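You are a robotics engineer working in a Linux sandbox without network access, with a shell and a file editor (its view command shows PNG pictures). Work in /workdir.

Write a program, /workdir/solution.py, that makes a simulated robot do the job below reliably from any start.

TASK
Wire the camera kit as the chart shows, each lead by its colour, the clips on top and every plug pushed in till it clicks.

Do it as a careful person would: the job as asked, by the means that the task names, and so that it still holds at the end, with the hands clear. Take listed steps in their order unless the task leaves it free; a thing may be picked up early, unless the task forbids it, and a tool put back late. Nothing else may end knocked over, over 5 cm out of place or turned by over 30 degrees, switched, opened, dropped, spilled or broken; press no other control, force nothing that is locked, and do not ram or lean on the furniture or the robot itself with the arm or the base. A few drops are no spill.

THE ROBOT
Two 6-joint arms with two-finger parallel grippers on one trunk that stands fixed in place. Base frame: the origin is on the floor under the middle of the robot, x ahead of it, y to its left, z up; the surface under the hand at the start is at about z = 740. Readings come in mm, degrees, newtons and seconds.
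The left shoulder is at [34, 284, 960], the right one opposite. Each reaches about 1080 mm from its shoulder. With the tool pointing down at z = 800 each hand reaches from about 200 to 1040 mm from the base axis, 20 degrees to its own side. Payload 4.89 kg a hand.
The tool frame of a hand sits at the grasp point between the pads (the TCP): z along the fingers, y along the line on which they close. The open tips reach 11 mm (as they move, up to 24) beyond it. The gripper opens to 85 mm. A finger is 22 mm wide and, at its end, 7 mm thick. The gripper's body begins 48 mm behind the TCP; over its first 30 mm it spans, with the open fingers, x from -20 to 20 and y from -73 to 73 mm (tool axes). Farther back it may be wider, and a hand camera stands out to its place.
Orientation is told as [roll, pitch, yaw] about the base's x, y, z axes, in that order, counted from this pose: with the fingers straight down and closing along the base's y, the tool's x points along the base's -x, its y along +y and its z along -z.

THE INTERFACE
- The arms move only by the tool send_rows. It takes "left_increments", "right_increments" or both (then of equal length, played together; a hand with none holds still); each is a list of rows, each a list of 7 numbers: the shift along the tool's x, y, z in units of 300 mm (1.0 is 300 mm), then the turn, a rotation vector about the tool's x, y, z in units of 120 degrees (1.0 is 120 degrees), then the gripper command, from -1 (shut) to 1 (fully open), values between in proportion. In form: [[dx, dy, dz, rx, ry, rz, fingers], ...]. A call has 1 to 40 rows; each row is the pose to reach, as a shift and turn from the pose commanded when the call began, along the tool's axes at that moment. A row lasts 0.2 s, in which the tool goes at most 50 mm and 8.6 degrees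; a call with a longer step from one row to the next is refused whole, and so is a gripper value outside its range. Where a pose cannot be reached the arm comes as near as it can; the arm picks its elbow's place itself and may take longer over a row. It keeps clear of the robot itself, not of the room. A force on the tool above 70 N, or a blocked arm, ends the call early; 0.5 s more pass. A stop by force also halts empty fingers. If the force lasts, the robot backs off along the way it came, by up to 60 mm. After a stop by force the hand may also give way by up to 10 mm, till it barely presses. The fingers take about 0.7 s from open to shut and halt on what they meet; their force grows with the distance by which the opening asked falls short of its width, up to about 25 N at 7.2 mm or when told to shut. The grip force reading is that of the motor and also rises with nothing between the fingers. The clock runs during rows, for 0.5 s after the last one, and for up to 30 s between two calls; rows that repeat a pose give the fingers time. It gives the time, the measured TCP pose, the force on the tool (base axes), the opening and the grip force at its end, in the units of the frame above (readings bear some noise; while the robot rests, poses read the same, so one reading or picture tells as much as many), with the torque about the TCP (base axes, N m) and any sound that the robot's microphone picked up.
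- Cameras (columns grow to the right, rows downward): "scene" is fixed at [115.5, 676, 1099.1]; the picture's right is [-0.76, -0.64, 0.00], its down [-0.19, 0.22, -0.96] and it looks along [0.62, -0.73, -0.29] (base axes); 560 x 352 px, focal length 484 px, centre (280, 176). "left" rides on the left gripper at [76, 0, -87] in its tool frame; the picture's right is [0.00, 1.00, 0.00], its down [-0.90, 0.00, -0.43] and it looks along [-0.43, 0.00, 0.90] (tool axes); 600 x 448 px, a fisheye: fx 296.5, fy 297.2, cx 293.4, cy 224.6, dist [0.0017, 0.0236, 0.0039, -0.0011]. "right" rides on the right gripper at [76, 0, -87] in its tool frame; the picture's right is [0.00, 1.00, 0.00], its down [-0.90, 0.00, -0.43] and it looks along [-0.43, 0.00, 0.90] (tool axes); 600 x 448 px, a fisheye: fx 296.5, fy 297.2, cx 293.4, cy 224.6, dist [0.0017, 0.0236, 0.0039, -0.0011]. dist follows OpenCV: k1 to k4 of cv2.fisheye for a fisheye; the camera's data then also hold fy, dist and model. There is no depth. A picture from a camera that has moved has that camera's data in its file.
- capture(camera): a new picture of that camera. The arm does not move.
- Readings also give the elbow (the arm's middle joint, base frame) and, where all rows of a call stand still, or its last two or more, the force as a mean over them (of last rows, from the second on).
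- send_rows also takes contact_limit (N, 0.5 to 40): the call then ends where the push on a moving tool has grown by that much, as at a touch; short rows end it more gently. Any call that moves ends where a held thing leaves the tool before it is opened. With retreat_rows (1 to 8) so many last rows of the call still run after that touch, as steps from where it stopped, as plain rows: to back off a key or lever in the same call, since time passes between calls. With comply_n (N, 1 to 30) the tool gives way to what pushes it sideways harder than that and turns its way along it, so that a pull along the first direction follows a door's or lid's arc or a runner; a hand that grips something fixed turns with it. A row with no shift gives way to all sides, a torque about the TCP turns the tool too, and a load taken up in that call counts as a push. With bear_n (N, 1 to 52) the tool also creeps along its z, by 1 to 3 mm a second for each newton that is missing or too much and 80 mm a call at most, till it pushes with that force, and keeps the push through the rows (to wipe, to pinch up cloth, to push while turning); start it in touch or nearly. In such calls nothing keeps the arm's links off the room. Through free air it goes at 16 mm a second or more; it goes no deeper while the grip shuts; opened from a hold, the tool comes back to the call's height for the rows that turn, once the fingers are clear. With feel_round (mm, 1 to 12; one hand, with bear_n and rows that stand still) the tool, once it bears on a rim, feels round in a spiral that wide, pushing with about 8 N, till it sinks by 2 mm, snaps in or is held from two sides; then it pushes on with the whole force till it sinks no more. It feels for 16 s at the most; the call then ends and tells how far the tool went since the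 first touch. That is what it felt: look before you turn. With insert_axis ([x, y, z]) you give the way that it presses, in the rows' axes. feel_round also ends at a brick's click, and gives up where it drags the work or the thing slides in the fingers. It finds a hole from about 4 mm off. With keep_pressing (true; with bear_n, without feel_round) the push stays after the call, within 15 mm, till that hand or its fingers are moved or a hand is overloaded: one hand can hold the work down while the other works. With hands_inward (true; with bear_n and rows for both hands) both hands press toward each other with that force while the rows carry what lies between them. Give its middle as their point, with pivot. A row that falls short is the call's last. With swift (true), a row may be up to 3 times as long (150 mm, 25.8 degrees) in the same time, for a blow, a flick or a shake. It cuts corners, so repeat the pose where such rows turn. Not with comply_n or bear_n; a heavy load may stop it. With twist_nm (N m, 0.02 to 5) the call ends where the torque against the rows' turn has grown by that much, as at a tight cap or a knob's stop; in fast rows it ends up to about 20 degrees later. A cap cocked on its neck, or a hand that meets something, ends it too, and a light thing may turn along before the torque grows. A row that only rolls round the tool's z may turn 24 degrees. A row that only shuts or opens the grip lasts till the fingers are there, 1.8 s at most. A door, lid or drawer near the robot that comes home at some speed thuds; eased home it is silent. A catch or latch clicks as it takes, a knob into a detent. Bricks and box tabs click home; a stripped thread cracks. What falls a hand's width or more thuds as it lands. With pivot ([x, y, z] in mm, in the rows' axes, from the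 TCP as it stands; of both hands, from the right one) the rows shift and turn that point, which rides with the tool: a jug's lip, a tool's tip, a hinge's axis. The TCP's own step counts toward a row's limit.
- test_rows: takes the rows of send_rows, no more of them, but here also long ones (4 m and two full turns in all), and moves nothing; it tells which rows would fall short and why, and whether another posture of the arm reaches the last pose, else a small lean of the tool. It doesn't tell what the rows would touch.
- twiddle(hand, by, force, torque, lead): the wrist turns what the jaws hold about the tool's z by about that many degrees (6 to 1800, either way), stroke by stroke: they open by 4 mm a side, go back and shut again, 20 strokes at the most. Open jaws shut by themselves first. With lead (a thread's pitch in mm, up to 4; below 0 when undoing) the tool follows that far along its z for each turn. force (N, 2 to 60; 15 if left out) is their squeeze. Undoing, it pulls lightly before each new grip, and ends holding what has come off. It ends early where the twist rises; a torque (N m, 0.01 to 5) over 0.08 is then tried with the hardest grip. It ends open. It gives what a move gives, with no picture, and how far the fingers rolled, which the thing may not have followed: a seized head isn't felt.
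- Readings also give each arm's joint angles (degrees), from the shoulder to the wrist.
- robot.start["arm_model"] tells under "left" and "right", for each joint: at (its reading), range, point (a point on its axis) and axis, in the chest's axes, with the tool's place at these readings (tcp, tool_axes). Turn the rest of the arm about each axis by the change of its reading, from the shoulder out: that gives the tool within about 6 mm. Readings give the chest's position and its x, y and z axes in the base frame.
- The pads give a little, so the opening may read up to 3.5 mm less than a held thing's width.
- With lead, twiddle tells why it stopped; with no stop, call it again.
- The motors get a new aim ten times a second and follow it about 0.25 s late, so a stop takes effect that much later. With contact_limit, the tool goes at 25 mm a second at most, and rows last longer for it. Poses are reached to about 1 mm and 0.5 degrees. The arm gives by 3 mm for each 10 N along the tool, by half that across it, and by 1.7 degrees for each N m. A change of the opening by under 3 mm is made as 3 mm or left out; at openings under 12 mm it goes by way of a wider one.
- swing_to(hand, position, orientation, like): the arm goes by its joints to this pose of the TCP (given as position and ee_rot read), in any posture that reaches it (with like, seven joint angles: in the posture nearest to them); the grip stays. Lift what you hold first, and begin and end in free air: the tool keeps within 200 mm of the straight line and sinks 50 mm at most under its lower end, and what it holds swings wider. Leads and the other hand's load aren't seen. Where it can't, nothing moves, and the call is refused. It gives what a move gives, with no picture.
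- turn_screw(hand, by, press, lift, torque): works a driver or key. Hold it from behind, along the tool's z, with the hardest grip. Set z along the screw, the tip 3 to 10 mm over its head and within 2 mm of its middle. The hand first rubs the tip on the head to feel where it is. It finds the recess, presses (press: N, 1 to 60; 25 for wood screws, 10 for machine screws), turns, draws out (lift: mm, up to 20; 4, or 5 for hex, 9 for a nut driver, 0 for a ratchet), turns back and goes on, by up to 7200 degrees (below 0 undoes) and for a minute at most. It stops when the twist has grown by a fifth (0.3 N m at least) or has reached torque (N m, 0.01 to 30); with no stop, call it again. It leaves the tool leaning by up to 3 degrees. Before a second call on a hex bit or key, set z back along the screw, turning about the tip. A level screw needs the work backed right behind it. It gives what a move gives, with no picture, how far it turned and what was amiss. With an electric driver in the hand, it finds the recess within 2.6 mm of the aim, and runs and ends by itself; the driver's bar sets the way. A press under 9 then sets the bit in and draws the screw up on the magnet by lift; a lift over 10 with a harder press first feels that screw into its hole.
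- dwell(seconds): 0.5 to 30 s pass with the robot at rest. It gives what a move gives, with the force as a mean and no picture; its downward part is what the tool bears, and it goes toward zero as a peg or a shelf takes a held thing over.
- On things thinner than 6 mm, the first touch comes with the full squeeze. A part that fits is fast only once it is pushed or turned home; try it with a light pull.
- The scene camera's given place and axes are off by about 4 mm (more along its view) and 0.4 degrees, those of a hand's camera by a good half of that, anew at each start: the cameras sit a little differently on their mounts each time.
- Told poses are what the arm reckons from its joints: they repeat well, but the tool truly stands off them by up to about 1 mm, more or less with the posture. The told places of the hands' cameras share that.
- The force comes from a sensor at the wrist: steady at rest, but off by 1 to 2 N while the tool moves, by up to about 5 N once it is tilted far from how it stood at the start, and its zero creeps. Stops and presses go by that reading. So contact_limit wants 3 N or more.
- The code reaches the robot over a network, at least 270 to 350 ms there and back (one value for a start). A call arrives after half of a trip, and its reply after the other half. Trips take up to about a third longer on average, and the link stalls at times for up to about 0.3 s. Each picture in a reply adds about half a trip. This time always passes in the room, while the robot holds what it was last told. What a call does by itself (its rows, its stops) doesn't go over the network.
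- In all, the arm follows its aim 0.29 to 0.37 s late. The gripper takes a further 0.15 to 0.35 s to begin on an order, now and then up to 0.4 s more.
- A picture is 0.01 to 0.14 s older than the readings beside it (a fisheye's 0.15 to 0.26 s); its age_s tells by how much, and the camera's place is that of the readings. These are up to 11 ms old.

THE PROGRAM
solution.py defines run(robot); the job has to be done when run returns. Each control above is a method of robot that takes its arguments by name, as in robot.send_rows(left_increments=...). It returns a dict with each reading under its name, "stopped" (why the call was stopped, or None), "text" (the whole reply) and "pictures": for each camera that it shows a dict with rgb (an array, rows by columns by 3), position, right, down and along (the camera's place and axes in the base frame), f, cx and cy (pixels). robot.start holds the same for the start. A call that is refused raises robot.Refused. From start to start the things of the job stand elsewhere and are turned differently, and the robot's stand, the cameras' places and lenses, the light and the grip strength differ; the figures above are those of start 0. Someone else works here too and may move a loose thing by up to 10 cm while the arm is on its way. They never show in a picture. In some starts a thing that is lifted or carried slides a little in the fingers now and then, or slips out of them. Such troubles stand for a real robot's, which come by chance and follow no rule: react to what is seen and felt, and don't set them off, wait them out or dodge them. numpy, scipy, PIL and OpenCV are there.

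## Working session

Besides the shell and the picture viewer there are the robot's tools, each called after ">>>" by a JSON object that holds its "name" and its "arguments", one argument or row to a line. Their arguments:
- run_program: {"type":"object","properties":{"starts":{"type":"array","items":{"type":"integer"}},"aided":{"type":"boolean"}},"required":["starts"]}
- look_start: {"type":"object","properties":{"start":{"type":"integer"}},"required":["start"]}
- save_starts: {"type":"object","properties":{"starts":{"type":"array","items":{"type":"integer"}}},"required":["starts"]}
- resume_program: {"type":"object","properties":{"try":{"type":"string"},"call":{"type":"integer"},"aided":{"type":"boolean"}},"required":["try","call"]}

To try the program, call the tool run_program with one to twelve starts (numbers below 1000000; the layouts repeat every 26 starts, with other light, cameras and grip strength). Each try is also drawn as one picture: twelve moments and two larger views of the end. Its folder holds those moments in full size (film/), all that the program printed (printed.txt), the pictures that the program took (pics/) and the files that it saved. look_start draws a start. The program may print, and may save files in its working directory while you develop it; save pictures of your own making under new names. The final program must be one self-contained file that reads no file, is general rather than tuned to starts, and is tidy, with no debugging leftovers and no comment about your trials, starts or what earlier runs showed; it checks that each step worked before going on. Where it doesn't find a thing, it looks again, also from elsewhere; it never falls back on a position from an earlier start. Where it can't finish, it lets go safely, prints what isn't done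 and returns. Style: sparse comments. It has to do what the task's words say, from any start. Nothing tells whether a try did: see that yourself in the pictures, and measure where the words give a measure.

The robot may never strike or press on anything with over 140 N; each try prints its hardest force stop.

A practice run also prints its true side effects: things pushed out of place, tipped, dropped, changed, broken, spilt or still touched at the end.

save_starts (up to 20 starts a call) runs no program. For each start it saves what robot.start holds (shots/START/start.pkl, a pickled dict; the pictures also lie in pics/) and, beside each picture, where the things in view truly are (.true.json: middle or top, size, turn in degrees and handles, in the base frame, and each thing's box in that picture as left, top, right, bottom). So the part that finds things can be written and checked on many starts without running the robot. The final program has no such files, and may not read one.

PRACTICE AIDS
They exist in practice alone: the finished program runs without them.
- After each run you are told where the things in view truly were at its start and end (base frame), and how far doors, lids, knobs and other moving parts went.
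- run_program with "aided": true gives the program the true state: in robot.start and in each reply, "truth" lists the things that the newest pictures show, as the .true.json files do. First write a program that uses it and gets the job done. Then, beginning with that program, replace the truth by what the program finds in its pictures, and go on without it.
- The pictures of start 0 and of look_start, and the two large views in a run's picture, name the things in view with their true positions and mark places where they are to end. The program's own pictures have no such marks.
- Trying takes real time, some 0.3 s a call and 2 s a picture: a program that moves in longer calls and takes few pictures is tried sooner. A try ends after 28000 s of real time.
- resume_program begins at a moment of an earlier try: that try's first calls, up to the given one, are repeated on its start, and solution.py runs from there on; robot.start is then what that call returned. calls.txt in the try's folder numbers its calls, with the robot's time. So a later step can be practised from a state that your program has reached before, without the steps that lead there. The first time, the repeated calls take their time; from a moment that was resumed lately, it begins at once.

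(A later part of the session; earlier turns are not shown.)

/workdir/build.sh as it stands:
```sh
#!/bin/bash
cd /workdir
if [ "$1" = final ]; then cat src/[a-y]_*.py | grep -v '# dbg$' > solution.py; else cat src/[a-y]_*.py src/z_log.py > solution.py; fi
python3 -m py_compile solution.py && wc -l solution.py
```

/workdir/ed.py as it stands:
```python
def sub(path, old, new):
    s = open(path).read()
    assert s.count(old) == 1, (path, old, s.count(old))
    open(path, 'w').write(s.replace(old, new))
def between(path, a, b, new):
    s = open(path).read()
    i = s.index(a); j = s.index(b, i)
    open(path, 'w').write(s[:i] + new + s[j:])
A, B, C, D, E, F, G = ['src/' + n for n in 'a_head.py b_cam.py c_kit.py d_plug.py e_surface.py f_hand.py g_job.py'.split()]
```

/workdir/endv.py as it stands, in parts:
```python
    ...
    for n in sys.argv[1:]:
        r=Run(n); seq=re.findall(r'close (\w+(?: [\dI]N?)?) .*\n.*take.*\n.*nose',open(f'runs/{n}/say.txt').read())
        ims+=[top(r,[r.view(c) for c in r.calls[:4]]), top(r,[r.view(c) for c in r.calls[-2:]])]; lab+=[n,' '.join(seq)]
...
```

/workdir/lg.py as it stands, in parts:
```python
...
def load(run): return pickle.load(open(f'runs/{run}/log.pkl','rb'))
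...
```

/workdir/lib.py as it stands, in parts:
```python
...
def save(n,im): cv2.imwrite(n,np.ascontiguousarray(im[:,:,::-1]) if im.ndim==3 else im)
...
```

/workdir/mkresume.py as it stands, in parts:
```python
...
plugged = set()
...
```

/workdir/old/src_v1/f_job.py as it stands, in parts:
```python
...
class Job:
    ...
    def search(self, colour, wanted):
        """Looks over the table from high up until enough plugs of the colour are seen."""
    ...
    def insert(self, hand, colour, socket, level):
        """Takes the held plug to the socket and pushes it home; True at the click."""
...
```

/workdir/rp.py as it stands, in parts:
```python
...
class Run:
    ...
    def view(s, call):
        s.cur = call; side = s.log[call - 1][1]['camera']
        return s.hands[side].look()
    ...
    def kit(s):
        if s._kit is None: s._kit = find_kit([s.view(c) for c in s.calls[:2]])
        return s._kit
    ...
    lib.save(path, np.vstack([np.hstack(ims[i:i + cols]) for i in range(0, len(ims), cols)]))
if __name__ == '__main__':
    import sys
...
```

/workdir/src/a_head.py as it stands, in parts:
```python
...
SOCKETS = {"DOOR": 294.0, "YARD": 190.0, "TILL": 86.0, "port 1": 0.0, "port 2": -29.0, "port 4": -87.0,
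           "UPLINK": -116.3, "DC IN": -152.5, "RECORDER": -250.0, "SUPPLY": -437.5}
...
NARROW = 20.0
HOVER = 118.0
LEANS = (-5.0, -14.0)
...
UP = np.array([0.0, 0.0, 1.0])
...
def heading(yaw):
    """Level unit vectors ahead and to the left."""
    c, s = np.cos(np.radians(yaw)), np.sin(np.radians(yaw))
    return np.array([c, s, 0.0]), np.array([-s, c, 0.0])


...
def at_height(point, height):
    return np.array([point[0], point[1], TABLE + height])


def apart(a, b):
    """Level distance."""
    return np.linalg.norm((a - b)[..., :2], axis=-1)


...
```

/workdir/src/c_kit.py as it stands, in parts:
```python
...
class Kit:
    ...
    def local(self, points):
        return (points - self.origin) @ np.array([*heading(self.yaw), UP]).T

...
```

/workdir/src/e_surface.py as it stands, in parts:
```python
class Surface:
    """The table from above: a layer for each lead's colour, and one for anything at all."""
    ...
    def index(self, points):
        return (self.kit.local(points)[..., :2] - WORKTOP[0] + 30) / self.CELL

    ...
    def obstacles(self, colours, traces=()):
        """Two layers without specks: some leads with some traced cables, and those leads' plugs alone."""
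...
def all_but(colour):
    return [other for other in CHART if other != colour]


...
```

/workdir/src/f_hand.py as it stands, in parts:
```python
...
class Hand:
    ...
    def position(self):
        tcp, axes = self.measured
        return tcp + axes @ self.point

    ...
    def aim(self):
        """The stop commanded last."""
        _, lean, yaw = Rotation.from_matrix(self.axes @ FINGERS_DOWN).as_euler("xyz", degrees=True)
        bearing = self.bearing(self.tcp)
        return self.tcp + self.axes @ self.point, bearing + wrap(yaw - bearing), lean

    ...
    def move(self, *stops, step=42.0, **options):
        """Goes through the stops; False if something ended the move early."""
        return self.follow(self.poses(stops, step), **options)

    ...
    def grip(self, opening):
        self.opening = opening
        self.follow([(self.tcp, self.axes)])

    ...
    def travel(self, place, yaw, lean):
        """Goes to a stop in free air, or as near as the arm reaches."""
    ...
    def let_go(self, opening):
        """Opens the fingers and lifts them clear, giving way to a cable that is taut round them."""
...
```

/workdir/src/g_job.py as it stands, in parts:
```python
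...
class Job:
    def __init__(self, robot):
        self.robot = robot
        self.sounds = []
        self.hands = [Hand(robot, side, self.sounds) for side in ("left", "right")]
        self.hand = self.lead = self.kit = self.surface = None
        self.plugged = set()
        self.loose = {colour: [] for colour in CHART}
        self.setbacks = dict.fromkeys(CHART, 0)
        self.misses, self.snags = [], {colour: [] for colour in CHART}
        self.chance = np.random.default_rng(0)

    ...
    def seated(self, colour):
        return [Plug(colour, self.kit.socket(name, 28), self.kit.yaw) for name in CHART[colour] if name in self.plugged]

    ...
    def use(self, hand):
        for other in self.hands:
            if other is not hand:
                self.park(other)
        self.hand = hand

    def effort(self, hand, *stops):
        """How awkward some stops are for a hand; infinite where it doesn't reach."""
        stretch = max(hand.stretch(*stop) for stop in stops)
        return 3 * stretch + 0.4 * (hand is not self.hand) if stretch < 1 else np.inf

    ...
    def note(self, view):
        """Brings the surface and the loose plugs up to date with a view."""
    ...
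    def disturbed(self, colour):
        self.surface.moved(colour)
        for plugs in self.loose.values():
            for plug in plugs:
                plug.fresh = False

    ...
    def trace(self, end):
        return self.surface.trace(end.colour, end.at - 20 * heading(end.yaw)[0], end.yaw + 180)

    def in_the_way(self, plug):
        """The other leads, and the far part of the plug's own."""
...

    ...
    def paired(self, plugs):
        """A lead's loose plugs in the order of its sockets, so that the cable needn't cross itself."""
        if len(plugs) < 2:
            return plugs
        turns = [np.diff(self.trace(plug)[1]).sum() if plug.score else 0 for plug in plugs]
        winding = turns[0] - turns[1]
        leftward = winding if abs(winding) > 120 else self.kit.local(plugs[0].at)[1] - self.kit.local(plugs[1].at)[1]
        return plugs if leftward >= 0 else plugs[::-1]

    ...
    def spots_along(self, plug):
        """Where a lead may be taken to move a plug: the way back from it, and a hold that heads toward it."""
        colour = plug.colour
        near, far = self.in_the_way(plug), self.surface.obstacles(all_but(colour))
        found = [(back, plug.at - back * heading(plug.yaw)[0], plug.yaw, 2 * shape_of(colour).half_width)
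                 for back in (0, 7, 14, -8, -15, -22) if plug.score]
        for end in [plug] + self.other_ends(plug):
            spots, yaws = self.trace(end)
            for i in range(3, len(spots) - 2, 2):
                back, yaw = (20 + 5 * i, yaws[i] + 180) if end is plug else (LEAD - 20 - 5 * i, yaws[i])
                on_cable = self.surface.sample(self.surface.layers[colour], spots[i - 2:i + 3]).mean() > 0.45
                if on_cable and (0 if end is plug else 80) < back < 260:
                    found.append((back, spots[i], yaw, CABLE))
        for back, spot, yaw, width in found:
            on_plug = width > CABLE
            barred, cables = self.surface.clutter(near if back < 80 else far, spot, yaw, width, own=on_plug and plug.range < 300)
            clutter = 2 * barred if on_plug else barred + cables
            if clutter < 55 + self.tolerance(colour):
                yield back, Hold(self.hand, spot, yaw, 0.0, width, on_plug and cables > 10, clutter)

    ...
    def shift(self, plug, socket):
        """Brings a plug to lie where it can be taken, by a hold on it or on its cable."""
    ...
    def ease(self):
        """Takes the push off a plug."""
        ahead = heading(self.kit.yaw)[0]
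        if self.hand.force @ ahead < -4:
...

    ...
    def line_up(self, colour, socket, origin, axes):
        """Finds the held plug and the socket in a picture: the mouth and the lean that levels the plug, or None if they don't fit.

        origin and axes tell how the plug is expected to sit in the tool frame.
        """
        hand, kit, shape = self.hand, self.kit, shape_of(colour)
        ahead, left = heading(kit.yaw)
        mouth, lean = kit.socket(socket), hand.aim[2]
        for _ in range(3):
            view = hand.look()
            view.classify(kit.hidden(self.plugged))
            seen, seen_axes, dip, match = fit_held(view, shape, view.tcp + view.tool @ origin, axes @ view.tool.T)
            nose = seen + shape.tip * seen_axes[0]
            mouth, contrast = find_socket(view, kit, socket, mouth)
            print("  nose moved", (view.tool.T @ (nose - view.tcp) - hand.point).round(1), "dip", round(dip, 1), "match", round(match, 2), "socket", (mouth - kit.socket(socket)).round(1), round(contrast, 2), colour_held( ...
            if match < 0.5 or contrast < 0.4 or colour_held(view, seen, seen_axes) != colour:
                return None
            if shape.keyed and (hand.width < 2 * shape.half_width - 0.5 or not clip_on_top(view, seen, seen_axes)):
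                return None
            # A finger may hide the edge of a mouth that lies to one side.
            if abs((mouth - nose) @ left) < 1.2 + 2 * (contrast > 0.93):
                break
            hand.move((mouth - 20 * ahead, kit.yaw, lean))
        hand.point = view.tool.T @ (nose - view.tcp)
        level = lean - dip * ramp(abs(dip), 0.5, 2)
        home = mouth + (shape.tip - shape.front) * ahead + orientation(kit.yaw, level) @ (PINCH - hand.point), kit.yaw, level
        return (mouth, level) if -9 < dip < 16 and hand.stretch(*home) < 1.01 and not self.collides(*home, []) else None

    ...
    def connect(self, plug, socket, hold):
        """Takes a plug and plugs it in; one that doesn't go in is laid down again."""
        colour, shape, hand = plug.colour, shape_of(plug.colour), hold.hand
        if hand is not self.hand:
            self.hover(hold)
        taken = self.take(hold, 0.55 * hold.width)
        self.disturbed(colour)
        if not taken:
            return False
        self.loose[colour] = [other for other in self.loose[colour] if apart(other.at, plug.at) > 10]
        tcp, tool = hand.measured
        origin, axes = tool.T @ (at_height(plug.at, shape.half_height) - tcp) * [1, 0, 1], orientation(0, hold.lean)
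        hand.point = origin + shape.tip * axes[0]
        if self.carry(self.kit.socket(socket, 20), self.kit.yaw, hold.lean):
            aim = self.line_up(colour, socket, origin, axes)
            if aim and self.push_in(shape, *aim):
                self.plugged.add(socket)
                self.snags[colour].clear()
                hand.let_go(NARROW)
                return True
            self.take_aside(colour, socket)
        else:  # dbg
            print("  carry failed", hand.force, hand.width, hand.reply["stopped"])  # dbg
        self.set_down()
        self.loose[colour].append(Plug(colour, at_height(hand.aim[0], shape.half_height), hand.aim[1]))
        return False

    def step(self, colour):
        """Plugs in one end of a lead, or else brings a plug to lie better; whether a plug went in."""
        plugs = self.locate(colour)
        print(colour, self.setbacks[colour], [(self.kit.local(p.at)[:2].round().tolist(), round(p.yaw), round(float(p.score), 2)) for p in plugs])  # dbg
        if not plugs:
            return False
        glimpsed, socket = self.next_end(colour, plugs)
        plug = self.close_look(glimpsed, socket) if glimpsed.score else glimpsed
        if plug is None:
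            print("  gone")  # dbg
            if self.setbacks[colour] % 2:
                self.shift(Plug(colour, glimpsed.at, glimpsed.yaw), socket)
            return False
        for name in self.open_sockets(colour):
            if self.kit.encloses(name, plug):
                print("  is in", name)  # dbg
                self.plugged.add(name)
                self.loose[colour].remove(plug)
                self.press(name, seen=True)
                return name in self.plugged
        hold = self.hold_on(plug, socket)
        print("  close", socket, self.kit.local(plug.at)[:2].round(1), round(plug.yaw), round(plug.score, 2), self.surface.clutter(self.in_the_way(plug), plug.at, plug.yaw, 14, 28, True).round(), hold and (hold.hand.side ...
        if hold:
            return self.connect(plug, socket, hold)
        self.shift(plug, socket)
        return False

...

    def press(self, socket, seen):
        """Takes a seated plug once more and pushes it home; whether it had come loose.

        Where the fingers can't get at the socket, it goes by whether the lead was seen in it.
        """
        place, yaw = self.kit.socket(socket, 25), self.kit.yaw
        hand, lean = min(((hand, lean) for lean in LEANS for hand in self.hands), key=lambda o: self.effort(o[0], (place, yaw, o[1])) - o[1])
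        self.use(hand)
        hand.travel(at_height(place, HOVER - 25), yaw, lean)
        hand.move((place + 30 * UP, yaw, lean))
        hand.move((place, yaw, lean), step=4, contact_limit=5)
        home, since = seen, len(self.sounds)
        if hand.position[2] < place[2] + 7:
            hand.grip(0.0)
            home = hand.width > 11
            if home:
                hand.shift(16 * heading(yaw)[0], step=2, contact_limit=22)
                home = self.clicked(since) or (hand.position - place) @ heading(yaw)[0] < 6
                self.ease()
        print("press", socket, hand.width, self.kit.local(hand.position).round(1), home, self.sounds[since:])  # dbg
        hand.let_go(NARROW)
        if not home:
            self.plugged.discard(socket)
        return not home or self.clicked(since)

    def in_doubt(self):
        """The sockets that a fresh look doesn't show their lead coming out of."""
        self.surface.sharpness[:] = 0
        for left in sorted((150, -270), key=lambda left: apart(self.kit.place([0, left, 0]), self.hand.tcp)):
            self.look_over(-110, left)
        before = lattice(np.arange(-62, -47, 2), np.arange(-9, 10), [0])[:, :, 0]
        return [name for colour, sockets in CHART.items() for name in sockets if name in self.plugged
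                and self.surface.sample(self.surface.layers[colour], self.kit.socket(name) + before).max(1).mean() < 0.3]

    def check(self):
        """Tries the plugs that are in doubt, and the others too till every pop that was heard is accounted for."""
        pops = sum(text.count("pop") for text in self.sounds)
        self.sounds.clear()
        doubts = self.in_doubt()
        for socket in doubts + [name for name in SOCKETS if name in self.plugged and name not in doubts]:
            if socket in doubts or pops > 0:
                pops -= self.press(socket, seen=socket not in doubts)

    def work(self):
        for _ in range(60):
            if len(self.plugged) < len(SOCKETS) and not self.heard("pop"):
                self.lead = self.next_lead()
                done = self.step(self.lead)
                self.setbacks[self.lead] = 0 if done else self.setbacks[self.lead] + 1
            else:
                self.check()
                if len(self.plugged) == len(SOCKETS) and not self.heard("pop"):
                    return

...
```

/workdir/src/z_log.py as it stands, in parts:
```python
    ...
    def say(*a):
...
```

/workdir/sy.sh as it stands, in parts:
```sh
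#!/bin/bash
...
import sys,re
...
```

```bash
cd /workdir && cat > t24.py <<'EOF'
"""Offline: replay the looks of a run up to a call; show the traces of a colour."""
from rp import *
import sys
def replay(n, upto):
    r=Run(n); r.Refused=Exception; job=Job(r); job.kit=r.kit; job.surface=Surface(job.kit); job.hand=job.hands[0]
    ev={}; sock=None; col=None
    for l in open(f'runs/{n}/say.txt'):
        c=int(l[1:l.index(']')]); t=l[l.index(']')+1:]
        m=re.match(r' (red|yellow|green|blue|black) \d+ ',t)
        if m: col=m[1]
        m=re.match(r'   close (.+?) \[',t)
        if m: sock=m[1]
        if t.startswith('   take'): ev.setdefault(c,[]).append(('moved',col))
        if 'nose moved' in t: ev.setdefault(c,[]).append(('skip',))
        if t.startswith('   home') and 'snap' in t: ev.setdefault(c,[]).append(('in',sock,col))
    for c in range(1,upto+1):
        es=ev.get(c,[])
        if c in r.files and ('skip',) not in es: job.note(r.view(c))
        for e in es:
            if e[0]=='moved': job.disturbed(e[1])
            if e[0]=='in':
                job.plugged[e[1]]=None if isinstance(job.plugged,dict) else job.plugged.add(e[1])
    return r,job
def show(job, traces, path='v/t.png'):
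    s=job.surface; im=np.clip(np.exp(s.photo)-20,0,255).astype(np.uint8); im=cv2.resize(im,None,fx=2,fy=2)
    for t in traces:
        for p in s.index(t): cv2.circle(im,(int(2*p[1]),int(2*p[0])),1,(255,255,255),-1)
    lib.save(path,np.ascontiguousarray(im[::-1,::-1][60:700]))
if __name__=='__main__':
    r,job=replay(sys.argv[1],int(sys.argv[2])); ts=[]
    for p in job.loose[sys.argv[3]]:
        sp,y=job.trace(p); ts.append(sp); print(job.kit.local(p.at).round(),round(p.yaw),round(p.score,2),len(sp),round(y[-1]-y[0]),job.kit.local(sp[-1]).round())
    show(job,ts)
EOF
sed -i 's/job.plugged\[e\[1\]\]=None if isinstance(job.plugged,dict) else job.plugged.add(e\[1\])/job.plugged.update({e[1]:None})/' t24.py; python3 t24.py 022_start78 167 red;  python3 t24.py 022_start78 171 red
```

```text
[-104.   84.    6.] 45 0.86 80 -307 [-200.   78.    6.]
[-152.   29.    6.] 122 0.61 1 0 [-141.   12.    6.]
[-103.   82.    6.] 45 0.89 80 126 [-221.   27.    6.]
[-158.   25.    6.] 0 0.71 80 -208 [-158.   17.    6.]
```

View /workdir/v/t.png

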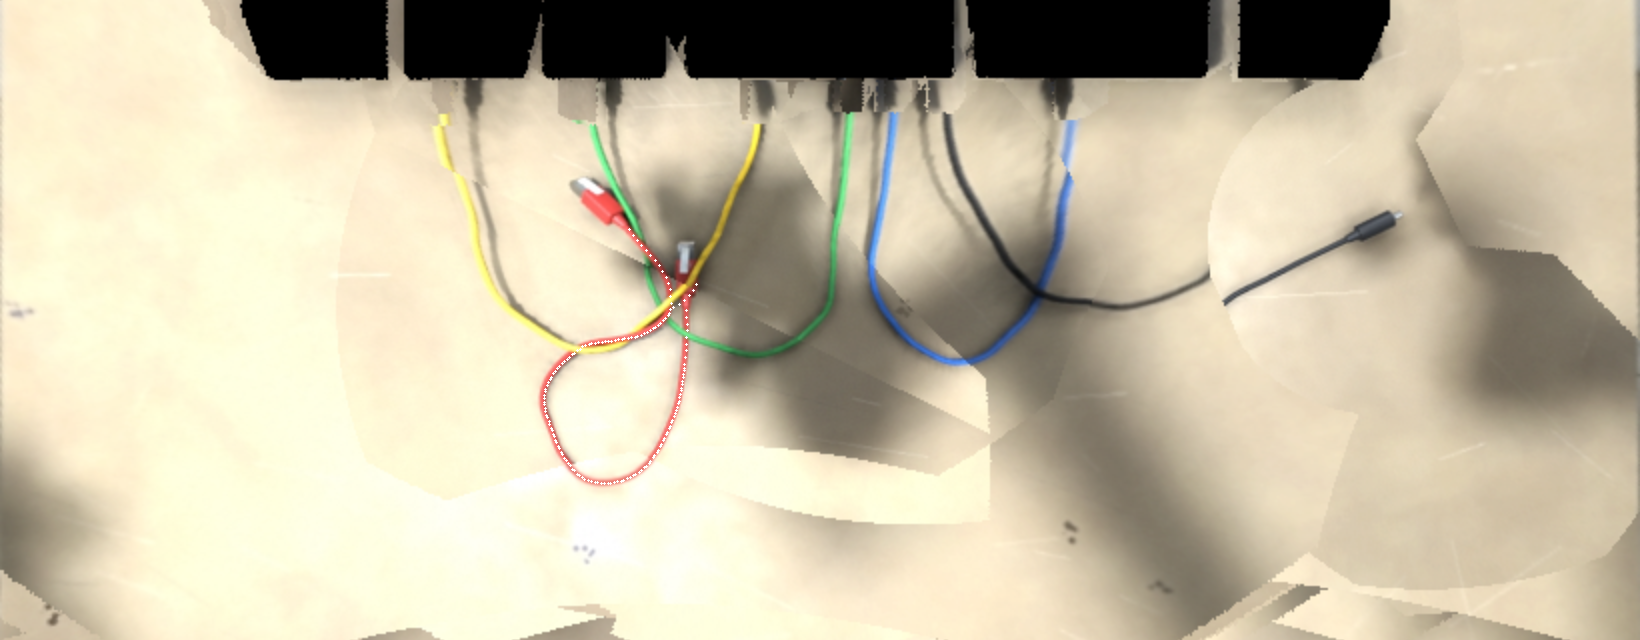

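```bash
cd /workdir && cat > /tmp/e6.py <<'EOF'
import sys; sys.path.insert(0,'/workdir')
from ed import *
sub(G, '''        winding = turns[0] - turns[1]
        leftward = winding if abs(winding) > 120 else self.kit.local(plugs[0].at)[1] - self.kit.local(plugs[1].at)[1]
''', '''        agreed = min(turns) < -90 and max(turns) > 90
        leftward = turns[0] if agreed else self.kit.local(plugs[0].at)[1] - self.kit.local(plugs[1].at)[1]
''')
sub(G, '''        near, far = self.in_the_way(plug), self.surface.obstacles(all_but(colour))
''', '''        near, far = self.in_the_way(plug), self.surface.obstacles(all_but(colour))
        fixed = [self.trace(end)[0] for other in all_but(colour) for end in self.seated(other)]
''')
sub(G, '''            clutter = 2 * barred if on_plug else barred + cables
''', '''            # A cable that lies right under this one is hidden, but would be taken with it.
            hidden = any(apart(spots, spot).min() < 9 for spots in fixed)
            clutter = 2 * barred if on_plug else barred + cables + 100 * hidden
''')
sub(G, '''        self.plugged = set()
''', '''        # For each socket that is done, the hand that did it and where that hand found it.
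        self.plugged = {}
''')
sub(G, '''                self.plugged.add(socket)
''', '''                self.plugged[socket] = hand, aim[0]
''')
sub(G, '''                self.plugged.add(name)
''', '''                self.plugged[name] = self.hand, self.kit.socket(name)
''')
between(G, '    def press(self, socket, seen):', '    def in_doubt(self):', '''    def press(self, socket, seen):
        """Takes a seated plug once more and pushes it home; the socket counts as open again if there is none.

        Where the fingers can't get at the socket, it goes by whether the lead was seen in it.
        """
        (hand, mouth), yaw = self.plugged[socket], self.kit.yaw
        place = mouth - 25 * heading(yaw)[0]
        lean = min(LEANS, key=lambda lean: self.effort(hand, (place, yaw, lean)) - lean)
        self.use(hand)
        hand.travel(place + 35 * UP, yaw, lean, over=True)
        hand.move((place, yaw, lean), step=4, contact_limit=4)
        home = seen
        if hand.position[2] < place[2] + 7:
            hand.grip(0.0)
            home = hand.width > 11
            if home:
                hand.shift(16 * heading(yaw)[0], step=2, contact_limit=22)
                self.ease()
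        print("press", socket, hand.width, self.kit.local(hand.position - mouth + self.kit.origin).round(1), home, self.sounds)  # dbg
        hand.let_go(NARROW)
        if not home:
            del self.plugged[socket]

''')
sub(G, '''        hand.travel(place + 35 * UP, yaw, lean, over=True)
        hand.move((place, yaw, lean), step=4, contact_limit=4)
''', '''        hand.travel(at_height(place, HOVER - 25), yaw, lean)
        hand.move((place + 30 * UP, yaw, lean))
        hand.move((place, yaw, lean), step=4, contact_limit=4)
''')
between(G, '    def check(self):', '    def work(self):', '''    def check(self):
        """Pushes every plug home again, since a tug on a lead draws its plugs out without a sound."""
        self.sounds.clear()
        doubts = self.in_doubt()
        for socket in sorted(self.plugged, key=lambda name: (self.plugged[name][0] is not self.hand, SOCKETS[name])):
            self.press(socket, seen=socket not in doubts)

''')
EOF
python3 /tmp/e6.py; cat mkresume.py; tail -12 runs/022_start68/calls.txt | cut -c1-150
```

```text
"""Builds a solution.py that goes on from a call of an earlier (aided) try."""
from rp import *
import sys, subprocess
name, call = sys.argv[1], int(sys.argv[2])
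steps = int(sys.argv[3]) if len(sys.argv) > 3 else 60
r = Run(name); kit = r.kit
cal = {s: (h.shoulder.tolist(), h.told_offset.tolist(), h.camera_at.tolist()) for s, h in r.hands.items()}
plugged = set()
for c in r.calls:
    if c > call + 3: break
    for th in r.truth(c):
        if 'plug' in th['name']:
            x, y, z = kit.local(np.array(th['centre'], float))
            for n in CHART[th['name'].split()[0]]:
                if abs(y - SOCKETS[n]) < 5 and x > -17 and abs(z - 26) < 2: plugged.add(n)
if len(sys.argv) > 4: plugged -= set(sys.argv[4].split(','))
print(plugged)
subprocess.run(['./build.sh'])
src = open('solution.py').read()
src = src.replace("for _ in range(60):", f"for _ in range({steps}):").replace("> 1000:", "> 2200:")
src += f'''

def _init(self, robot, side, sounds):
    self.robot, self.side, self.sounds = robot, side, sounds
    self.sign = 1 if side == "left" else -1
    self.reply = robot.start
    self.tcp, self.axes = self.measured
    self.point, self.opening = PINCH, NARROW
    self.shoulder, self.told_offset, self.camera_at = map(np.array, {cal!r}[side])
Hand.__init__ = _init
def _survey(self):
    self.kit = Kit(np.array({kit.origin.tolist()!r}), {float(kit.yaw)!r})
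    self.surface = Surface(self.kit)
    self.plugged = {plugged!r}
    self.hand = min(self.hands, key=lambda h: abs(h.tcp[1]))
    return True
Job.survey = _survey
'''
open('solution.py', 'w').write(src)
226 523.0 s send_rows
227 525.7 s send_rows
228 528.2 s send_rows
229 529.8 s send_rows
230 531.1 s send_rows
231 532.5 s send_rows
232 534.6 s send_rows
233 534.9 s capture
234 538.0 s send_rows
235 541.2 s send_rows
236 541.5 s capture
237 545.1 s send_rows
```

```bash
cd /workdir && python3 - <<'EOF'
from ed import *
between('mkresume.py','plugged = set()','if len(sys.argv) > 4','''plugged = {}
for l in open(f'runs/{name}/say.txt'):
    c = int(l[1:l.index(']')]); t = l[l.index(']') + 1:]
    if c > call: break
    m = re.match(r"   close (.+?) \\[.*\\('(left|right)'", t)
    if m: sock, side = m[1], m[2]
    m = re.search(r'socket \\[(.*?)\\]', t)
    if m: off = np.array(m[1].split(), float)
    if t.startswith('   home') and 'snap' in t: plugged[sock] = (int(side == 'right'), (kit.socket(sock) + off).tolist())
''')
sub('mkresume.py',"if len(sys.argv) > 4: plugged -= set(sys.argv[4].split(','))","if len(sys.argv) > 4: plugged = {k: v for k, v in plugged.items() if k not in sys.argv[4].split(',')}")
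sub('mkresume.py',"self.plugged = {plugged!r}","self.plugged = {{k: (self.hands[h], np.array(m)) for k, (h, m) in {plugged!r}.items()}}")
sub('mkresume.py','print(plugged)','print(list(plugged))')
EOF
python3 mkresume.py 022_start68 232
```

```text
1468 solution.py
['TILL', 'port 4', 'port 1', 'DOOR', 'port 2', 'YARD', 'UPLINK', 'RECORDER', 'SUPPLY', 'DC IN']
```

>>> {"name": "resume_program", "arguments": {
  "try": "022_start68",
  "call": 232,
  "aided": true
}}

```text
start 68: the program ran to its end; ended at 684 s after 85 calls; force stops 0; side effects: none; picture: runs/023_start68/film.png
truly, at the start (base frame, mm): red lead middle [541.0, 53.0, 743.0]; red plug middle [683.0, 50.0, 746.0], turned -117.0 degrees; red plug middle [626.0, -63.0, 746.0], turned -117.0 degrees; yellow lead middle [617.0, 212.0, 743.0]; yellow plug middle [727.0, 304.0, 746.0], turned -76.0 degrees; yellow plug middle [757.0, 179.0, 746.0], turned -76.0 degrees; green lead middle [610.0, 32.0, 744.0]; green plug middle [740.0, 60.0, 746.0], turned -112.0 degrees; green plug middle [720.0, -80.0, 746.0], turned -111.0 degrees; blue lead middle [650.0, -189.0, 743.0]; blue plug middle [793.0, -202.0, 746.0], turned -122.0 degrees; blue plug middle [726.0, -311.0, 746.0], turned -122.0 degrees; black lead middle [573.0, -478.0, 743.0]; black plug middle [666.0, -372.0, 746.0], turned -68.0 degrees; black plug middle [714.0, -491.0, 746.0], turned -68.0 degrees
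truly, at the end (base frame, mm): red lead middle [710.0, 127.0, 752.0]; red plug middle [816.0, 288.0, 765.0], turned -85.0 degrees; red plug middle [819.0, -5.0, 766.0], turned -90.0 degrees; yellow lead middle [697.0, 73.0, 752.0]; yellow plug middle [819.0, 185.0, 766.0], turned -90.0 degrees; yellow plug middle [818.0, -35.0, 766.0], turned -89.0 degrees; green lead middle [712.0, 42.0, 751.0]; green plug middle [819.0, 80.0, 766.0], turned -90.0 degrees; green plug middle [819.0, -92.0, 766.0], turned -90.0 degrees; blue lead middle [692.0, -185.0, 750.0]; blue plug middle [819.0, -123.0, 766.0], turned -90.0 degrees; blue plug middle [819.0, -255.0, 766.0], turned -90.0 degrees; black lead middle [707.0, -300.0, 751.0]; black plug middle [817.0, -158.0, 765.0], turned -90.0 degrees; black plug middle [817.0, -442.0, 766.0], turned -90.0 degrees
real 248 in calls 247 pictures 2 6
```

```bash
cd /workdir && cat runs/023_start68/say.txt; python3 - <<'EOF'
import pickle
st,log=pickle.load(open('/workdir/runs/023_start68/log.pkl','rb'))
for i,x in enumerate(log):
    if i>62 or 6<i<15:
        r=x[2]; s='left' if 'left_increments' in x[1] else 'right'
        print(i+1,s,{k:v for k,v in x[1].items() if 'incr' not in k},r[s+'_position'],r[s+'_force'],r[s+'_wrist_torque'],r[s+'_gripper_width'],(r['stopped'] or '')[:20])
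EOF
```

```text
[10] press port 2 13.9 [-24.6  -0.   -0.1] True []
[18] press YARD 13.9 [-24.   -0.1  -0. ] True []
[24] press DOOR 20.1 [-25.3   0.2  10. ] True []
[33] press SUPPLY 12.9 [-24.7   0.2  -0.7] True []
[41] press RECORDER 13.9 [-24.7   0.2  -0. ] True []
[49] press DC IN 12.9 [-24.9   0.2  -0.3] True []
[57] press UPLINK 13.9 [-24.5   0.4   0.2] True []
[65] press port 4 13.9 [-23.6   0.5  -0.2] True []
[73] press port 1 13.9 [-24.3   0.4   1.6] True []
[81] press TILL 13.9 [-23.3   0.6   0.4] True []
[85] real 248 in calls 247 pictures 2 6
8 left {'contact_limit': 4} [803.1, -34.4, 785.6] [-1.0, -1.6, 2.5] [0.02, -0.05, -0.01] 19.5 
9 left {} [803.9, -33.8, 784.1] [-0.3, -0.3, 0.4] [-0.04, -0.03, -0.01] 13.9 
10 left {'contact_limit': 22} [804.1, -34.1, 784.1] [-2.3, 0.2, 1.7] [0.05, -0.09, -0.01] 13.9 stopped in row 6 (le
11 left {} [805.1, -34.4, 784.4] [-0.3, -1.8, 0.7] [0.05, -0.13, -0.02] 19.5 
12 left {} [804.7, -34.0, 818.4] [-0.5, 0.4, 0.0] [-0.05, -0.07, -0.02] 20.1 
13 left {} [804.4, -33.7, 851.3] [0.1, -0.1, -0.7] [0.02, 0.0, -0.02] 20.1 
14 left {} [803.4, 185.3, 851.5] [0.1, 0.1, -0.5] [0.0, 0.01, -0.02] 20.1 
15 left {} [803.7, 185.2, 814.7] [-0.4, 0.1, -0.1] [-0.02, -0.08, 0.0] 20.1 
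64 right {} [801.0, -91.9, 784.1] [0.3, 1.4, 0.0] [0.03, 0.13, -0.01] 13.9 
65 right {'contact_limit': 22} [802.9, -91.8, 784.0] [-1.4, 0.1, 0.6] [0.05, 0.08, -0.02] 13.9 stopped in row 7 (ri
66 right {} [803.3, -92.2, 784.4] [-0.2, 0.3, 0.2] [-0.02, 0.0, -0.05] 20.1 
67 right {} [802.9, -92.3, 819.3] [0.4, 0.2, -0.8] [-0.01, 0.08, -0.06] 20.1 
68 right {} [802.9, -92.1, 851.1] [-0.2, 0.2, -0.4] [0.0, -0.01, -0.06] 20.1 
69 right {} [802.2, -5.4, 851.8] [0.0, 0.0, 0.2] [0.04, 0.01, -0.04] 20.1 
70 right {} [801.9, -5.2, 814.2] [0.2, -0.8, 0.2] [0.13, 0.05, -0.01] 20.1 
71 right {'contact_limit': 4} [801.7, -4.4, 785.7] [0.3, 1.5, 1.3] [-0.06, 0.01, 0.0] 19.5 stopped in row 8 (ri
72 right {} [801.9, -5.5, 785.7] [-1.0, 0.7, 0.7] [0.0, 0.0, -0.01] 13.9 
73 right {'contact_limit': 22} [802.4, -4.8, 785.8] [-2.5, 0.9, 0.7] [-0.09, 0.0, 0.0] 13.9 stopped in row 7 (ri
74 right {} [802.9, -5.4, 786.1] [-0.9, 2.6, 0.3] [-0.06, -0.03, -0.03] 19.5 
75 right {} [802.5, -4.9, 820.4] [-0.1, -0.5, 0.3] [0.09, 0.01, -0.04] 20.1 
76 right {} [802.9, -5.3, 851.4] [-0.3, 0.8, -0.6] [-0.12, -0.04, -0.08] 20.1 
77 right {} [801.8, 79.2, 851.3] [-0.1, -0.3, -0.6] [0.08, -0.01, -0.04] 20.1 
78 right {} [801.8, 79.5, 814.5] [0.0, 0.0, -0.3] [0.0, 0.01, -0.05] 20.1 
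79 right {'contact_limit': 4} [802.0, 79.4, 784.4] [0.4, -0.2, 0.2] [0.04, 0.08, -0.02] 20.1 
80 right {} [801.9, 79.6, 784.5] [-0.2, 0.7, 0.2] [0.05, 0.08, -0.02] 13.9 
81 right {'contact_limit': 22} [803.3, 80.4, 784.6] [-1.5, -0.1, 2.0] [-0.02, 0.04, 0.0] 13.9 stopped in row 7 (ri
82 right {} [803.5, 80.4, 783.8] [-0.2, 0.5, 0.3] [-0.06, 0.0, -0.04] 20.1 
83 right {} [803.8, 80.0, 818.7] [0.0, 0.3, 0.0] [-0.04, 0.03, -0.06] 20.1 
84 right {} [803.5, 79.9, 850.6] [0.0, 0.3, -0.6] [-0.04, 0.01, -0.07] 20.1 
85 right {} [501.1, -521.3, 1046.1] [-0.2, 1.1, -0.3] [-0.17, 0.01, -0.05] 20.1 
```

```bash
cd /workdir && cat > /tmp/e7.py <<'EOF'
import sys; sys.path.insert(0,'/workdir')
from ed import *
between(G, '        (hand, mouth), yaw = self.plugged[socket], self.kit.yaw', '        print("press"', '''        (hand, mouth), yaw = self.plugged[socket], self.kit.yaw
        ahead, left = heading(yaw)
        place = mouth - 25 * ahead
        lean = min(LEANS, key=lambda lean: self.effort(hand, (place, yaw, lean)) - lean)
        self.use(hand)
        hand.travel(at_height(place, HOVER - 25), yaw, lean)
        hand.opening = 24.0 if any(0 < abs(SOCKETS[socket] - other) < 32 for other in SOCKETS.values()) else 32.0
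        home = seen
        for sideways in (0, 3, -3):
            hand.move((place + sideways * left + 22 * UP, yaw, lean), step=12)
            hand.move((place + sideways * left, yaw, lean), step=4, contact_limit=4)
            if hand.position[2] < place[2] + 5:
                if sideways:
                    hand.shift(-sideways * left)
                hand.grip(0.0)
                home = hand.width > 11
                if home:
                    hand.shift(16 * ahead, step=2, contact_limit=22)
                    self.ease()
                break
''')
EOF
python3 /tmp/e7.py; python3 mkresume.py 022_start68 232
```

```text
1474 solution.py
['TILL', 'port 4', 'port 1', 'DOOR', 'port 2', 'YARD', 'UPLINK', 'RECORDER', 'SUPPLY', 'DC IN']
```

>>> {"name": "resume_program", "arguments": {
  "try": "022_start68",
  "call": 232,
  "aided": true
}}

```text
start 68: the program ran to its end; ended at 695 s after 88 calls; force stops 0; side effects: none; picture: runs/024_start68/film.png
truly, at the start (base frame, mm): red lead middle [541.0, 53.0, 743.0]; red plug middle [683.0, 50.0, 746.0], turned -117.0 degrees; red plug middle [626.0, -63.0, 746.0], turned -117.0 degrees; yellow lead middle [617.0, 212.0, 743.0]; yellow plug middle [727.0, 304.0, 746.0], turned -76.0 degrees; yellow plug middle [757.0, 179.0, 746.0], turned -76.0 degrees; green lead middle [610.0, 32.0, 744.0]; green plug middle [740.0, 60.0, 746.0], turned -112.0 degrees; green plug middle [720.0, -80.0, 746.0], turned -111.0 degrees; blue lead middle [650.0, -189.0, 743.0]; blue plug middle [793.0, -202.0, 746.0], turned -122.0 degrees; blue plug middle [726.0, -311.0, 746.0], turned -122.0 degrees; black lead middle [573.0, -478.0, 743.0]; black plug middle [666.0, -372.0, 746.0],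 turned -68.0 degrees; black plug middle [714.0, -491.0, 746.0], turned -68.0 degrees
truly, at the end (base frame, mm): red lead middle [711.0, 131.0, 752.0]; red plug middle [819.0, 290.0, 766.0], turned -90.0 degrees; red plug middle [818.0, -5.0, 765.0], turned -90.0 degrees; yellow lead middle [697.0, 74.0, 751.0]; yellow plug middle [819.0, 185.0, 766.0], turned -90.0 degrees; yellow plug middle [818.0, -35.0, 765.0], turned -88.0 degrees; green lead middle [714.0, 44.0, 751.0]; green plug middle [819.0, 80.0, 766.0], turned -90.0 degrees; green plug middle [819.0, -92.0, 766.0], turned -90.0 degrees; blue lead middle [692.0, -185.0, 750.0]; blue plug middle [818.0, -123.0, 766.0], turned -89.0 degrees; blue plug middle [819.0, -255.0, 766.0], turned -90.0 degrees; black lead middle [707.0, -300.0, 752.0]; black plug middle [817.0, -158.0, 766.0], turned -90.0 degrees; black plug middle [817.0, -442.0, 766.0], turned -90.0 degrees
real 250 in calls 249 pictures 2 5
```

```bash
cd /workdir && cat runs/024_start68/say.txt; grep -n "snap" runs/021_start49/say.txt | tail -1; tail -9 runs/021_start49/calls.txt; grep -n "snap" runs/022_start81/say.txt | tail -1
```

```text
[10] press port 2 13.9 [-24.9  -0.4   4.7] True []
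[18] press YARD 13.9 [-24.5   0.   -0. ] True []
[27] press DOOR 13.9 [-22.7   0.1   0.1] True []
[36] press SUPPLY 12.9 [-25.3   0.5  -0.5] True []
[44] press RECORDER 13.9 [-24.9  -0.   -0.2] True []
[52] press DC IN 12.9 [-24.5   0.3  -1.3] True []
[60] press UPLINK 13.9 [-24.8   0.4   0.1] True []
[68] press port 4 13.9 [-24.4   0.5  -0.1] True []
[76] press port 1 13.9 [-24.1   0.2   4.4] True []
[84] press TILL 13.9 [-23.2   0.5   0.1] True []
[88] real 250 in calls 249 pictures 2 5
121:[277]   home -3.5 [14.6  1.  -0.3] [-22.1   0.3  -0.7] ['snap']
287 669.5 s send_rows
288 670.6 s send_rows
289 673.2 s send_rows
290 675.4 s send_rows
291 677.5 s send_rows
292 679.0 s send_rows
293 681.3 s send_rows
294 682.7 s send_rows
295 687.7 s send_rows
114:[254]   home 0 [14.4  0.  -0.5] [-20.9   2.8   2.1] ['snap']
```

```bash
cd /workdir && cat > /tmp/e8.py <<'EOF'
import sys; sys.path.insert(0,'/workdir')
from ed import *
sub(G, 'place = mouth - 25 * ahead\n', 'place = mouth - 25 * ahead + 2.5 * UP\n')
sub(G, 'hand.opening = 24.0 if any', 'hand.opening = NARROW if any')
sub(G, 'if hand.position[2] < place[2] + 5:', 'if hand.position[2] < place[2] + 4:')
sub(G, 'sideways * left + 22 * UP', 'sideways * left + 20 * UP')
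EOF
python3 /tmp/e8.py; python3 mkresume.py 022_start81 258; sed -n 254,264p runs/022_start81/calls.txt
```

```text
1474 solution.py
['port 1', 'DOOR', 'TILL', 'port 4', 'DC IN', 'SUPPLY', 'RECORDER', 'UPLINK', 'port 2', 'YARD']
254 573.4 s send_rows
255 574.6 s send_rows
256 576.6 s send_rows
257 578.0 s send_rows
258 579.4 s send_rows
259 581.5 s send_rows
260 581.9 s capture
261 585.0 s send_rows
262 589.0 s send_rows
263 589.4 s capture
264 594.0 s send_rows
```

>>> {"name": "resume_program", "arguments": {
  "try": "022_start81",
  "call": 258,
  "aided": true
}}

```text
start 81: the program ran to its end; ended at 737 s after 87 calls; force stops 0; side effects: none; picture: runs/025_start81/film.png
truly, at the start (base frame, mm): red lead middle [572.0, 109.0, 744.0]; red plug middle [705.0, 190.0, 746.0], turned -81.0 degrees; red plug middle [694.0, 49.0, 746.0], turned -84.0 degrees; yellow lead middle [528.0, 427.0, 743.0]; yellow plug middle [662.0, 476.0, 746.0], turned -97.0 degrees; yellow plug middle [648.0, 349.0, 746.0], turned -97.0 degrees; green lead middle [621.0, 6.0, 744.0]; green plug middle [710.0, 116.0, 746.0], turned -69.0 degrees; green plug middle [765.0, 2.0, 746.0], turned -66.0 degrees; blue lead middle [622.0, -119.0, 743.0]; blue plug middle [740.0, -37.0, 747.0], turned -83.0 degrees; blue plug middle [758.0, -168.0, 746.0], turned -83.0 degrees; black lead middle [553.0, -111.0, 745.0]; black plug middle [694.0, -92.0, 747.0], turned -104.0 degrees; black plug middle [653.0, -210.0, 746.0], turned -109.0 degrees
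truly, at the end (base frame, mm): red lead middle [710.0, 292.0, 750.0]; red plug middle [819.0, 440.0, 766.0], turned -90.0 degrees; red plug middle [819.0, 145.0, 766.0], turned -90.0 degrees; yellow lead middle [697.0, 223.0, 752.0]; yellow plug middle [819.0, 335.0, 766.0], turned -90.0 degrees; yellow plug middle [818.0, 116.0, 766.0], turned -90.0 degrees; green lead middle [695.0, 127.0, 751.0]; green plug middle [819.0, 230.0, 766.0], turned -90.0 degrees; green plug middle [818.0, 58.0, 765.0], turned -90.0 degrees; blue lead middle [694.0, -26.0, 751.0]; blue plug middle [819.0, 27.0, 766.0], turned -90.0 degrees; blue plug middle [819.0, -105.0, 766.0], turned -90.0 degrees; black lead middle [707.0, -150.0, 752.0]; black plug middle [817.0, -8.0, 766.0], turned -90.0 degrees; black plug middle [817.0, -292.0, 766.0], turned -90.0 degrees
real 279 in calls 278 pictures 2 5
```

```bash
cd /workdir && cat runs/025_start81/say.txt; python3 mkresume.py 021_start49 281; ./sy.sh 021_start49 260 | cut -c1-120
```

```text
[10] press SUPPLY 12.8 [-24.9   0.4   2.5] True []
[18] press RECORDER 14.0 [-24.7   0.6   2.7] True []
[26] press DC IN 12.8 [-24.8   0.6   2.9] True []
[34] press UPLINK 14.0 [-24.5   0.7   2.1] True []
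[43] press port 4 14.0 [-17.2   0.    3.3] True []
[51] press port 2 14.0 [-25.1   0.1   2. ] True []
[59] press port 1 14.0 [-24.3   0.2   2.8] True []
[67] press TILL 14.0 [-24.7   0.3   2. ] True []
[75] press YARD 14.0 [-24.5  -0.3   2.3] True []
[83] press DOOR 14.0 [-24.9   0.1   2. ] True []
[87] real 279 in calls 278 pictures 2 5
1474 solution.py
['TILL', 'port 4', 'port 2', 'YARD', 'SUPPLY', 'DC IN', 'port 1', 'DOOR', 'RECORDER', 'UPLINK']
[262] blue 6 [([-91.0, -55.0], 23, 0.84)]
[264]   close UPLINK [-89.2 -54.2] 25 0.86 [39. 16.] ('right', 3, False, -5.0)
[268]   take -0.1 14.0
[270]   nose moved [-0.8  0.3  0.4] dip 2.0 match 0.75 socket [-1.7 -1.   0. ] 0.89 blue True 14.0
[272]   nose moved [-0.7  0.5  0.5] dip 2.1 match 0.76 socket [-1.8 -0.9  0. ] 0.87 blue True 14.0
[274]   in 0 1.1 5.4 [-10.7  -1.    1. ] []
[275]   home 0 [10.2  1.  -0.9] [-1.7 -1.3 -1.3] []
[277]   home -3.5 [14.6  1.  -0.3] [-22.1   0.3  -0.7] ['snap']
[291] press port 4 14.0 [-25.5 -86.3  26. ] True []
[295] real 1518 in calls 1448 pictures 55 161
```

>>> {"name": "resume_program", "arguments": {
  "try": "021_start49",
  "call": 281,
  "aided": true
}}

```text
start 49: the program ran to its end; ended at 1101 s after 235 calls; force stops 0; side effects: none; picture: runs/026_start49/film.png
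truly, at the start (base frame, mm): red lead middle [653.0, 58.0, 744.0]; red plug middle [763.0, 148.0, 746.0], turned -78.0 degrees; red plug middle [793.0, 23.0, 746.0], turned -77.0 degrees; yellow lead middle [776.0, 495.0, 743.0]; yellow plug middle [919.0, 480.0, 746.0], turned -123.0 degrees; yellow plug middle [850.0, 372.0, 746.0], turned -123.0 degrees; green lead middle [674.0, 40.0, 743.0]; green plug middle [826.0, 75.0, 746.0], turned -101.0 degrees; green plug middle [772.0, -48.0, 746.0], turned -95.0 degrees; blue lead middle [550.0, -60.0, 745.0]; blue plug middle [674.0, 14.0, 748.0], turned -84.0 degrees; blue plug middle [681.0, -119.0, 746.0], turned -88.0 degrees; black lead middle [575.0, -260.0, 743.0]; black plug middle [683.0, -169.0, 746.0], turned -77.0 degrees; black plug middle [713.0, -293.0, 746.0], turned -77.0 degrees
truly, at the end (base frame, mm): red lead middle [785.0, 209.0, 755.0]; red plug middle [869.0, 390.0, 766.0], turned -90.0 degrees; red plug middle [869.0, 95.0, 766.0], turned -90.0 degrees; yellow lead middle [759.0, 141.0, 756.0]; yellow plug middle [869.0, 285.0, 766.0], turned -90.0 degrees; yellow plug middle [869.0, 66.0, 766.0], turned -90.0 degrees; green lead middle [763.0, 115.0, 755.0]; green plug middle [869.0, 180.0, 766.0], turned -90.0 degrees; green plug middle [868.0, 8.0, 765.0], turned -90.0 degrees; blue lead middle [758.0, -42.0, 754.0]; blue plug middle [869.0, -23.0, 766.0], turned -90.0 degrees; blue plug middle [868.0, -155.0, 766.0], turned -90.0 degrees; black lead middle [757.0, -200.0, 749.0]; black plug middle [867.0, -58.0, 766.0], turned -90.0 degrees; black plug middle [867.0, -342.0, 765.0], turned -90.0 degrees
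real 665 in calls 644 pictures 18 32
```

```bash
cd /workdir && cat runs/026_start49/say.txt
```

```text
[12] press port 4 20.0 [-24.9  -3.    9.8] False []
[20] press port 2 14.0 [-24.2  -0.4   4.2] True []
[28] press port 1 14.0 [-24.   -0.2   2.7] True []
[36] press TILL 14.0 [-24.8  -0.4   2.1] True []
[44] press YARD 14.0 [-22.3  -0.1   2.6] True []
[52] press DOOR 14.0 [-24.8   0.1   2.5] True []
[61] press SUPPLY 12.8 [-20.2   0.1   0.3] True []
[69] press RECORDER 14.0 [-25.2   0.2   2.8] True []
[77] press DC IN 12.8 [-23.3   0.4   2.9] True []
[85] press UPLINK 14.0 [-24.6   0.5   2.3] True []
[87]   hooked [-4.5  0.8 -3.3] 63
[89] order ('green',) {} E {}
[92] green 0 [([-21.0, -94.0], -96, 0.62)]
[96]   close port 4 [-21.4 -94.6] -14 0.67 [ 0. 67.] None
[96]   pull plan green [-44. -65.] -49 [-42.  30.] back 90.0 turn 0 raised False clutter 0 cost 2.91 120
[98]   cable [-44. -65.] -49 0.45 0
[98] order ('green',) {} E {'blu>gre': 0.8}
[100] green 1 [([-21.0, -95.0], -14, 0.67)]
[102]   close port 4 [-21.4 -94.6] -14 0.67 [ 0. 67.] None
[102]   pull plan green [-128.  -15.] -26 [-42.  30.] back 190.0 turn 0 raised False clutter 6 cost 4.27 120
[104]   cable [-128.  -15.] -22 0.98 4
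[108]   take 0.2 2.8
[114]   hooked [ 5.5  4.2 -3.9] 93
[115] order ('green',) {} E {}
[119] green 2 [([-21.0, -81.0], -46, 0.72)]
[121]   close port 4 [-21.2 -81.4] -46 0.72 [  0. 144.] None
[121]   pull plan green [-137.   -9.] -18 [-42.  24.] back 160.0 turn 0 raised False clutter 0 cost 5.15 111
[123]   cable [-137.   -9.] -18 0.95 0
[127]   take 0.1 2.8
[128]   pull stopped [ 2.3 -0.7  0.1]
[133] order ('green',) {} E {}
[137] green 3 [([-24.0, -87.0], -33, 0.64)]
[139]   is in port 4
[144] press port 4 14.0 [-24.1   0.3   2.5] True []
[158] press port 4 14.0 [-24.6   0.2   2.6] True []
[166] press port 2 14.0 [-24.3  -0.2   4.1] True []
[174] press port 1 14.0 [-24.   -0.6   2.8] True []
[182] press TILL 14.0 [-24.5  -0.4   2.3] True []
[190] press YARD 14.0 [-22.8  -0.1   2.1] True []
[198] press DOOR 14.0 [-24.5  -0.2   2. ] True []
[207] press SUPPLY 12.8 [-21.1   0.3   2.5] True []
[215] press RECORDER 14.0 [-25.3   0.3   2.1] True []
[223] press DC IN 12.8 [-23.3   0.3   2.6] True []
[231] press UPLINK 14.0 [-24.3   0.5   2.3] True []
[235] real 665 in calls 644 pictures 18 32
```

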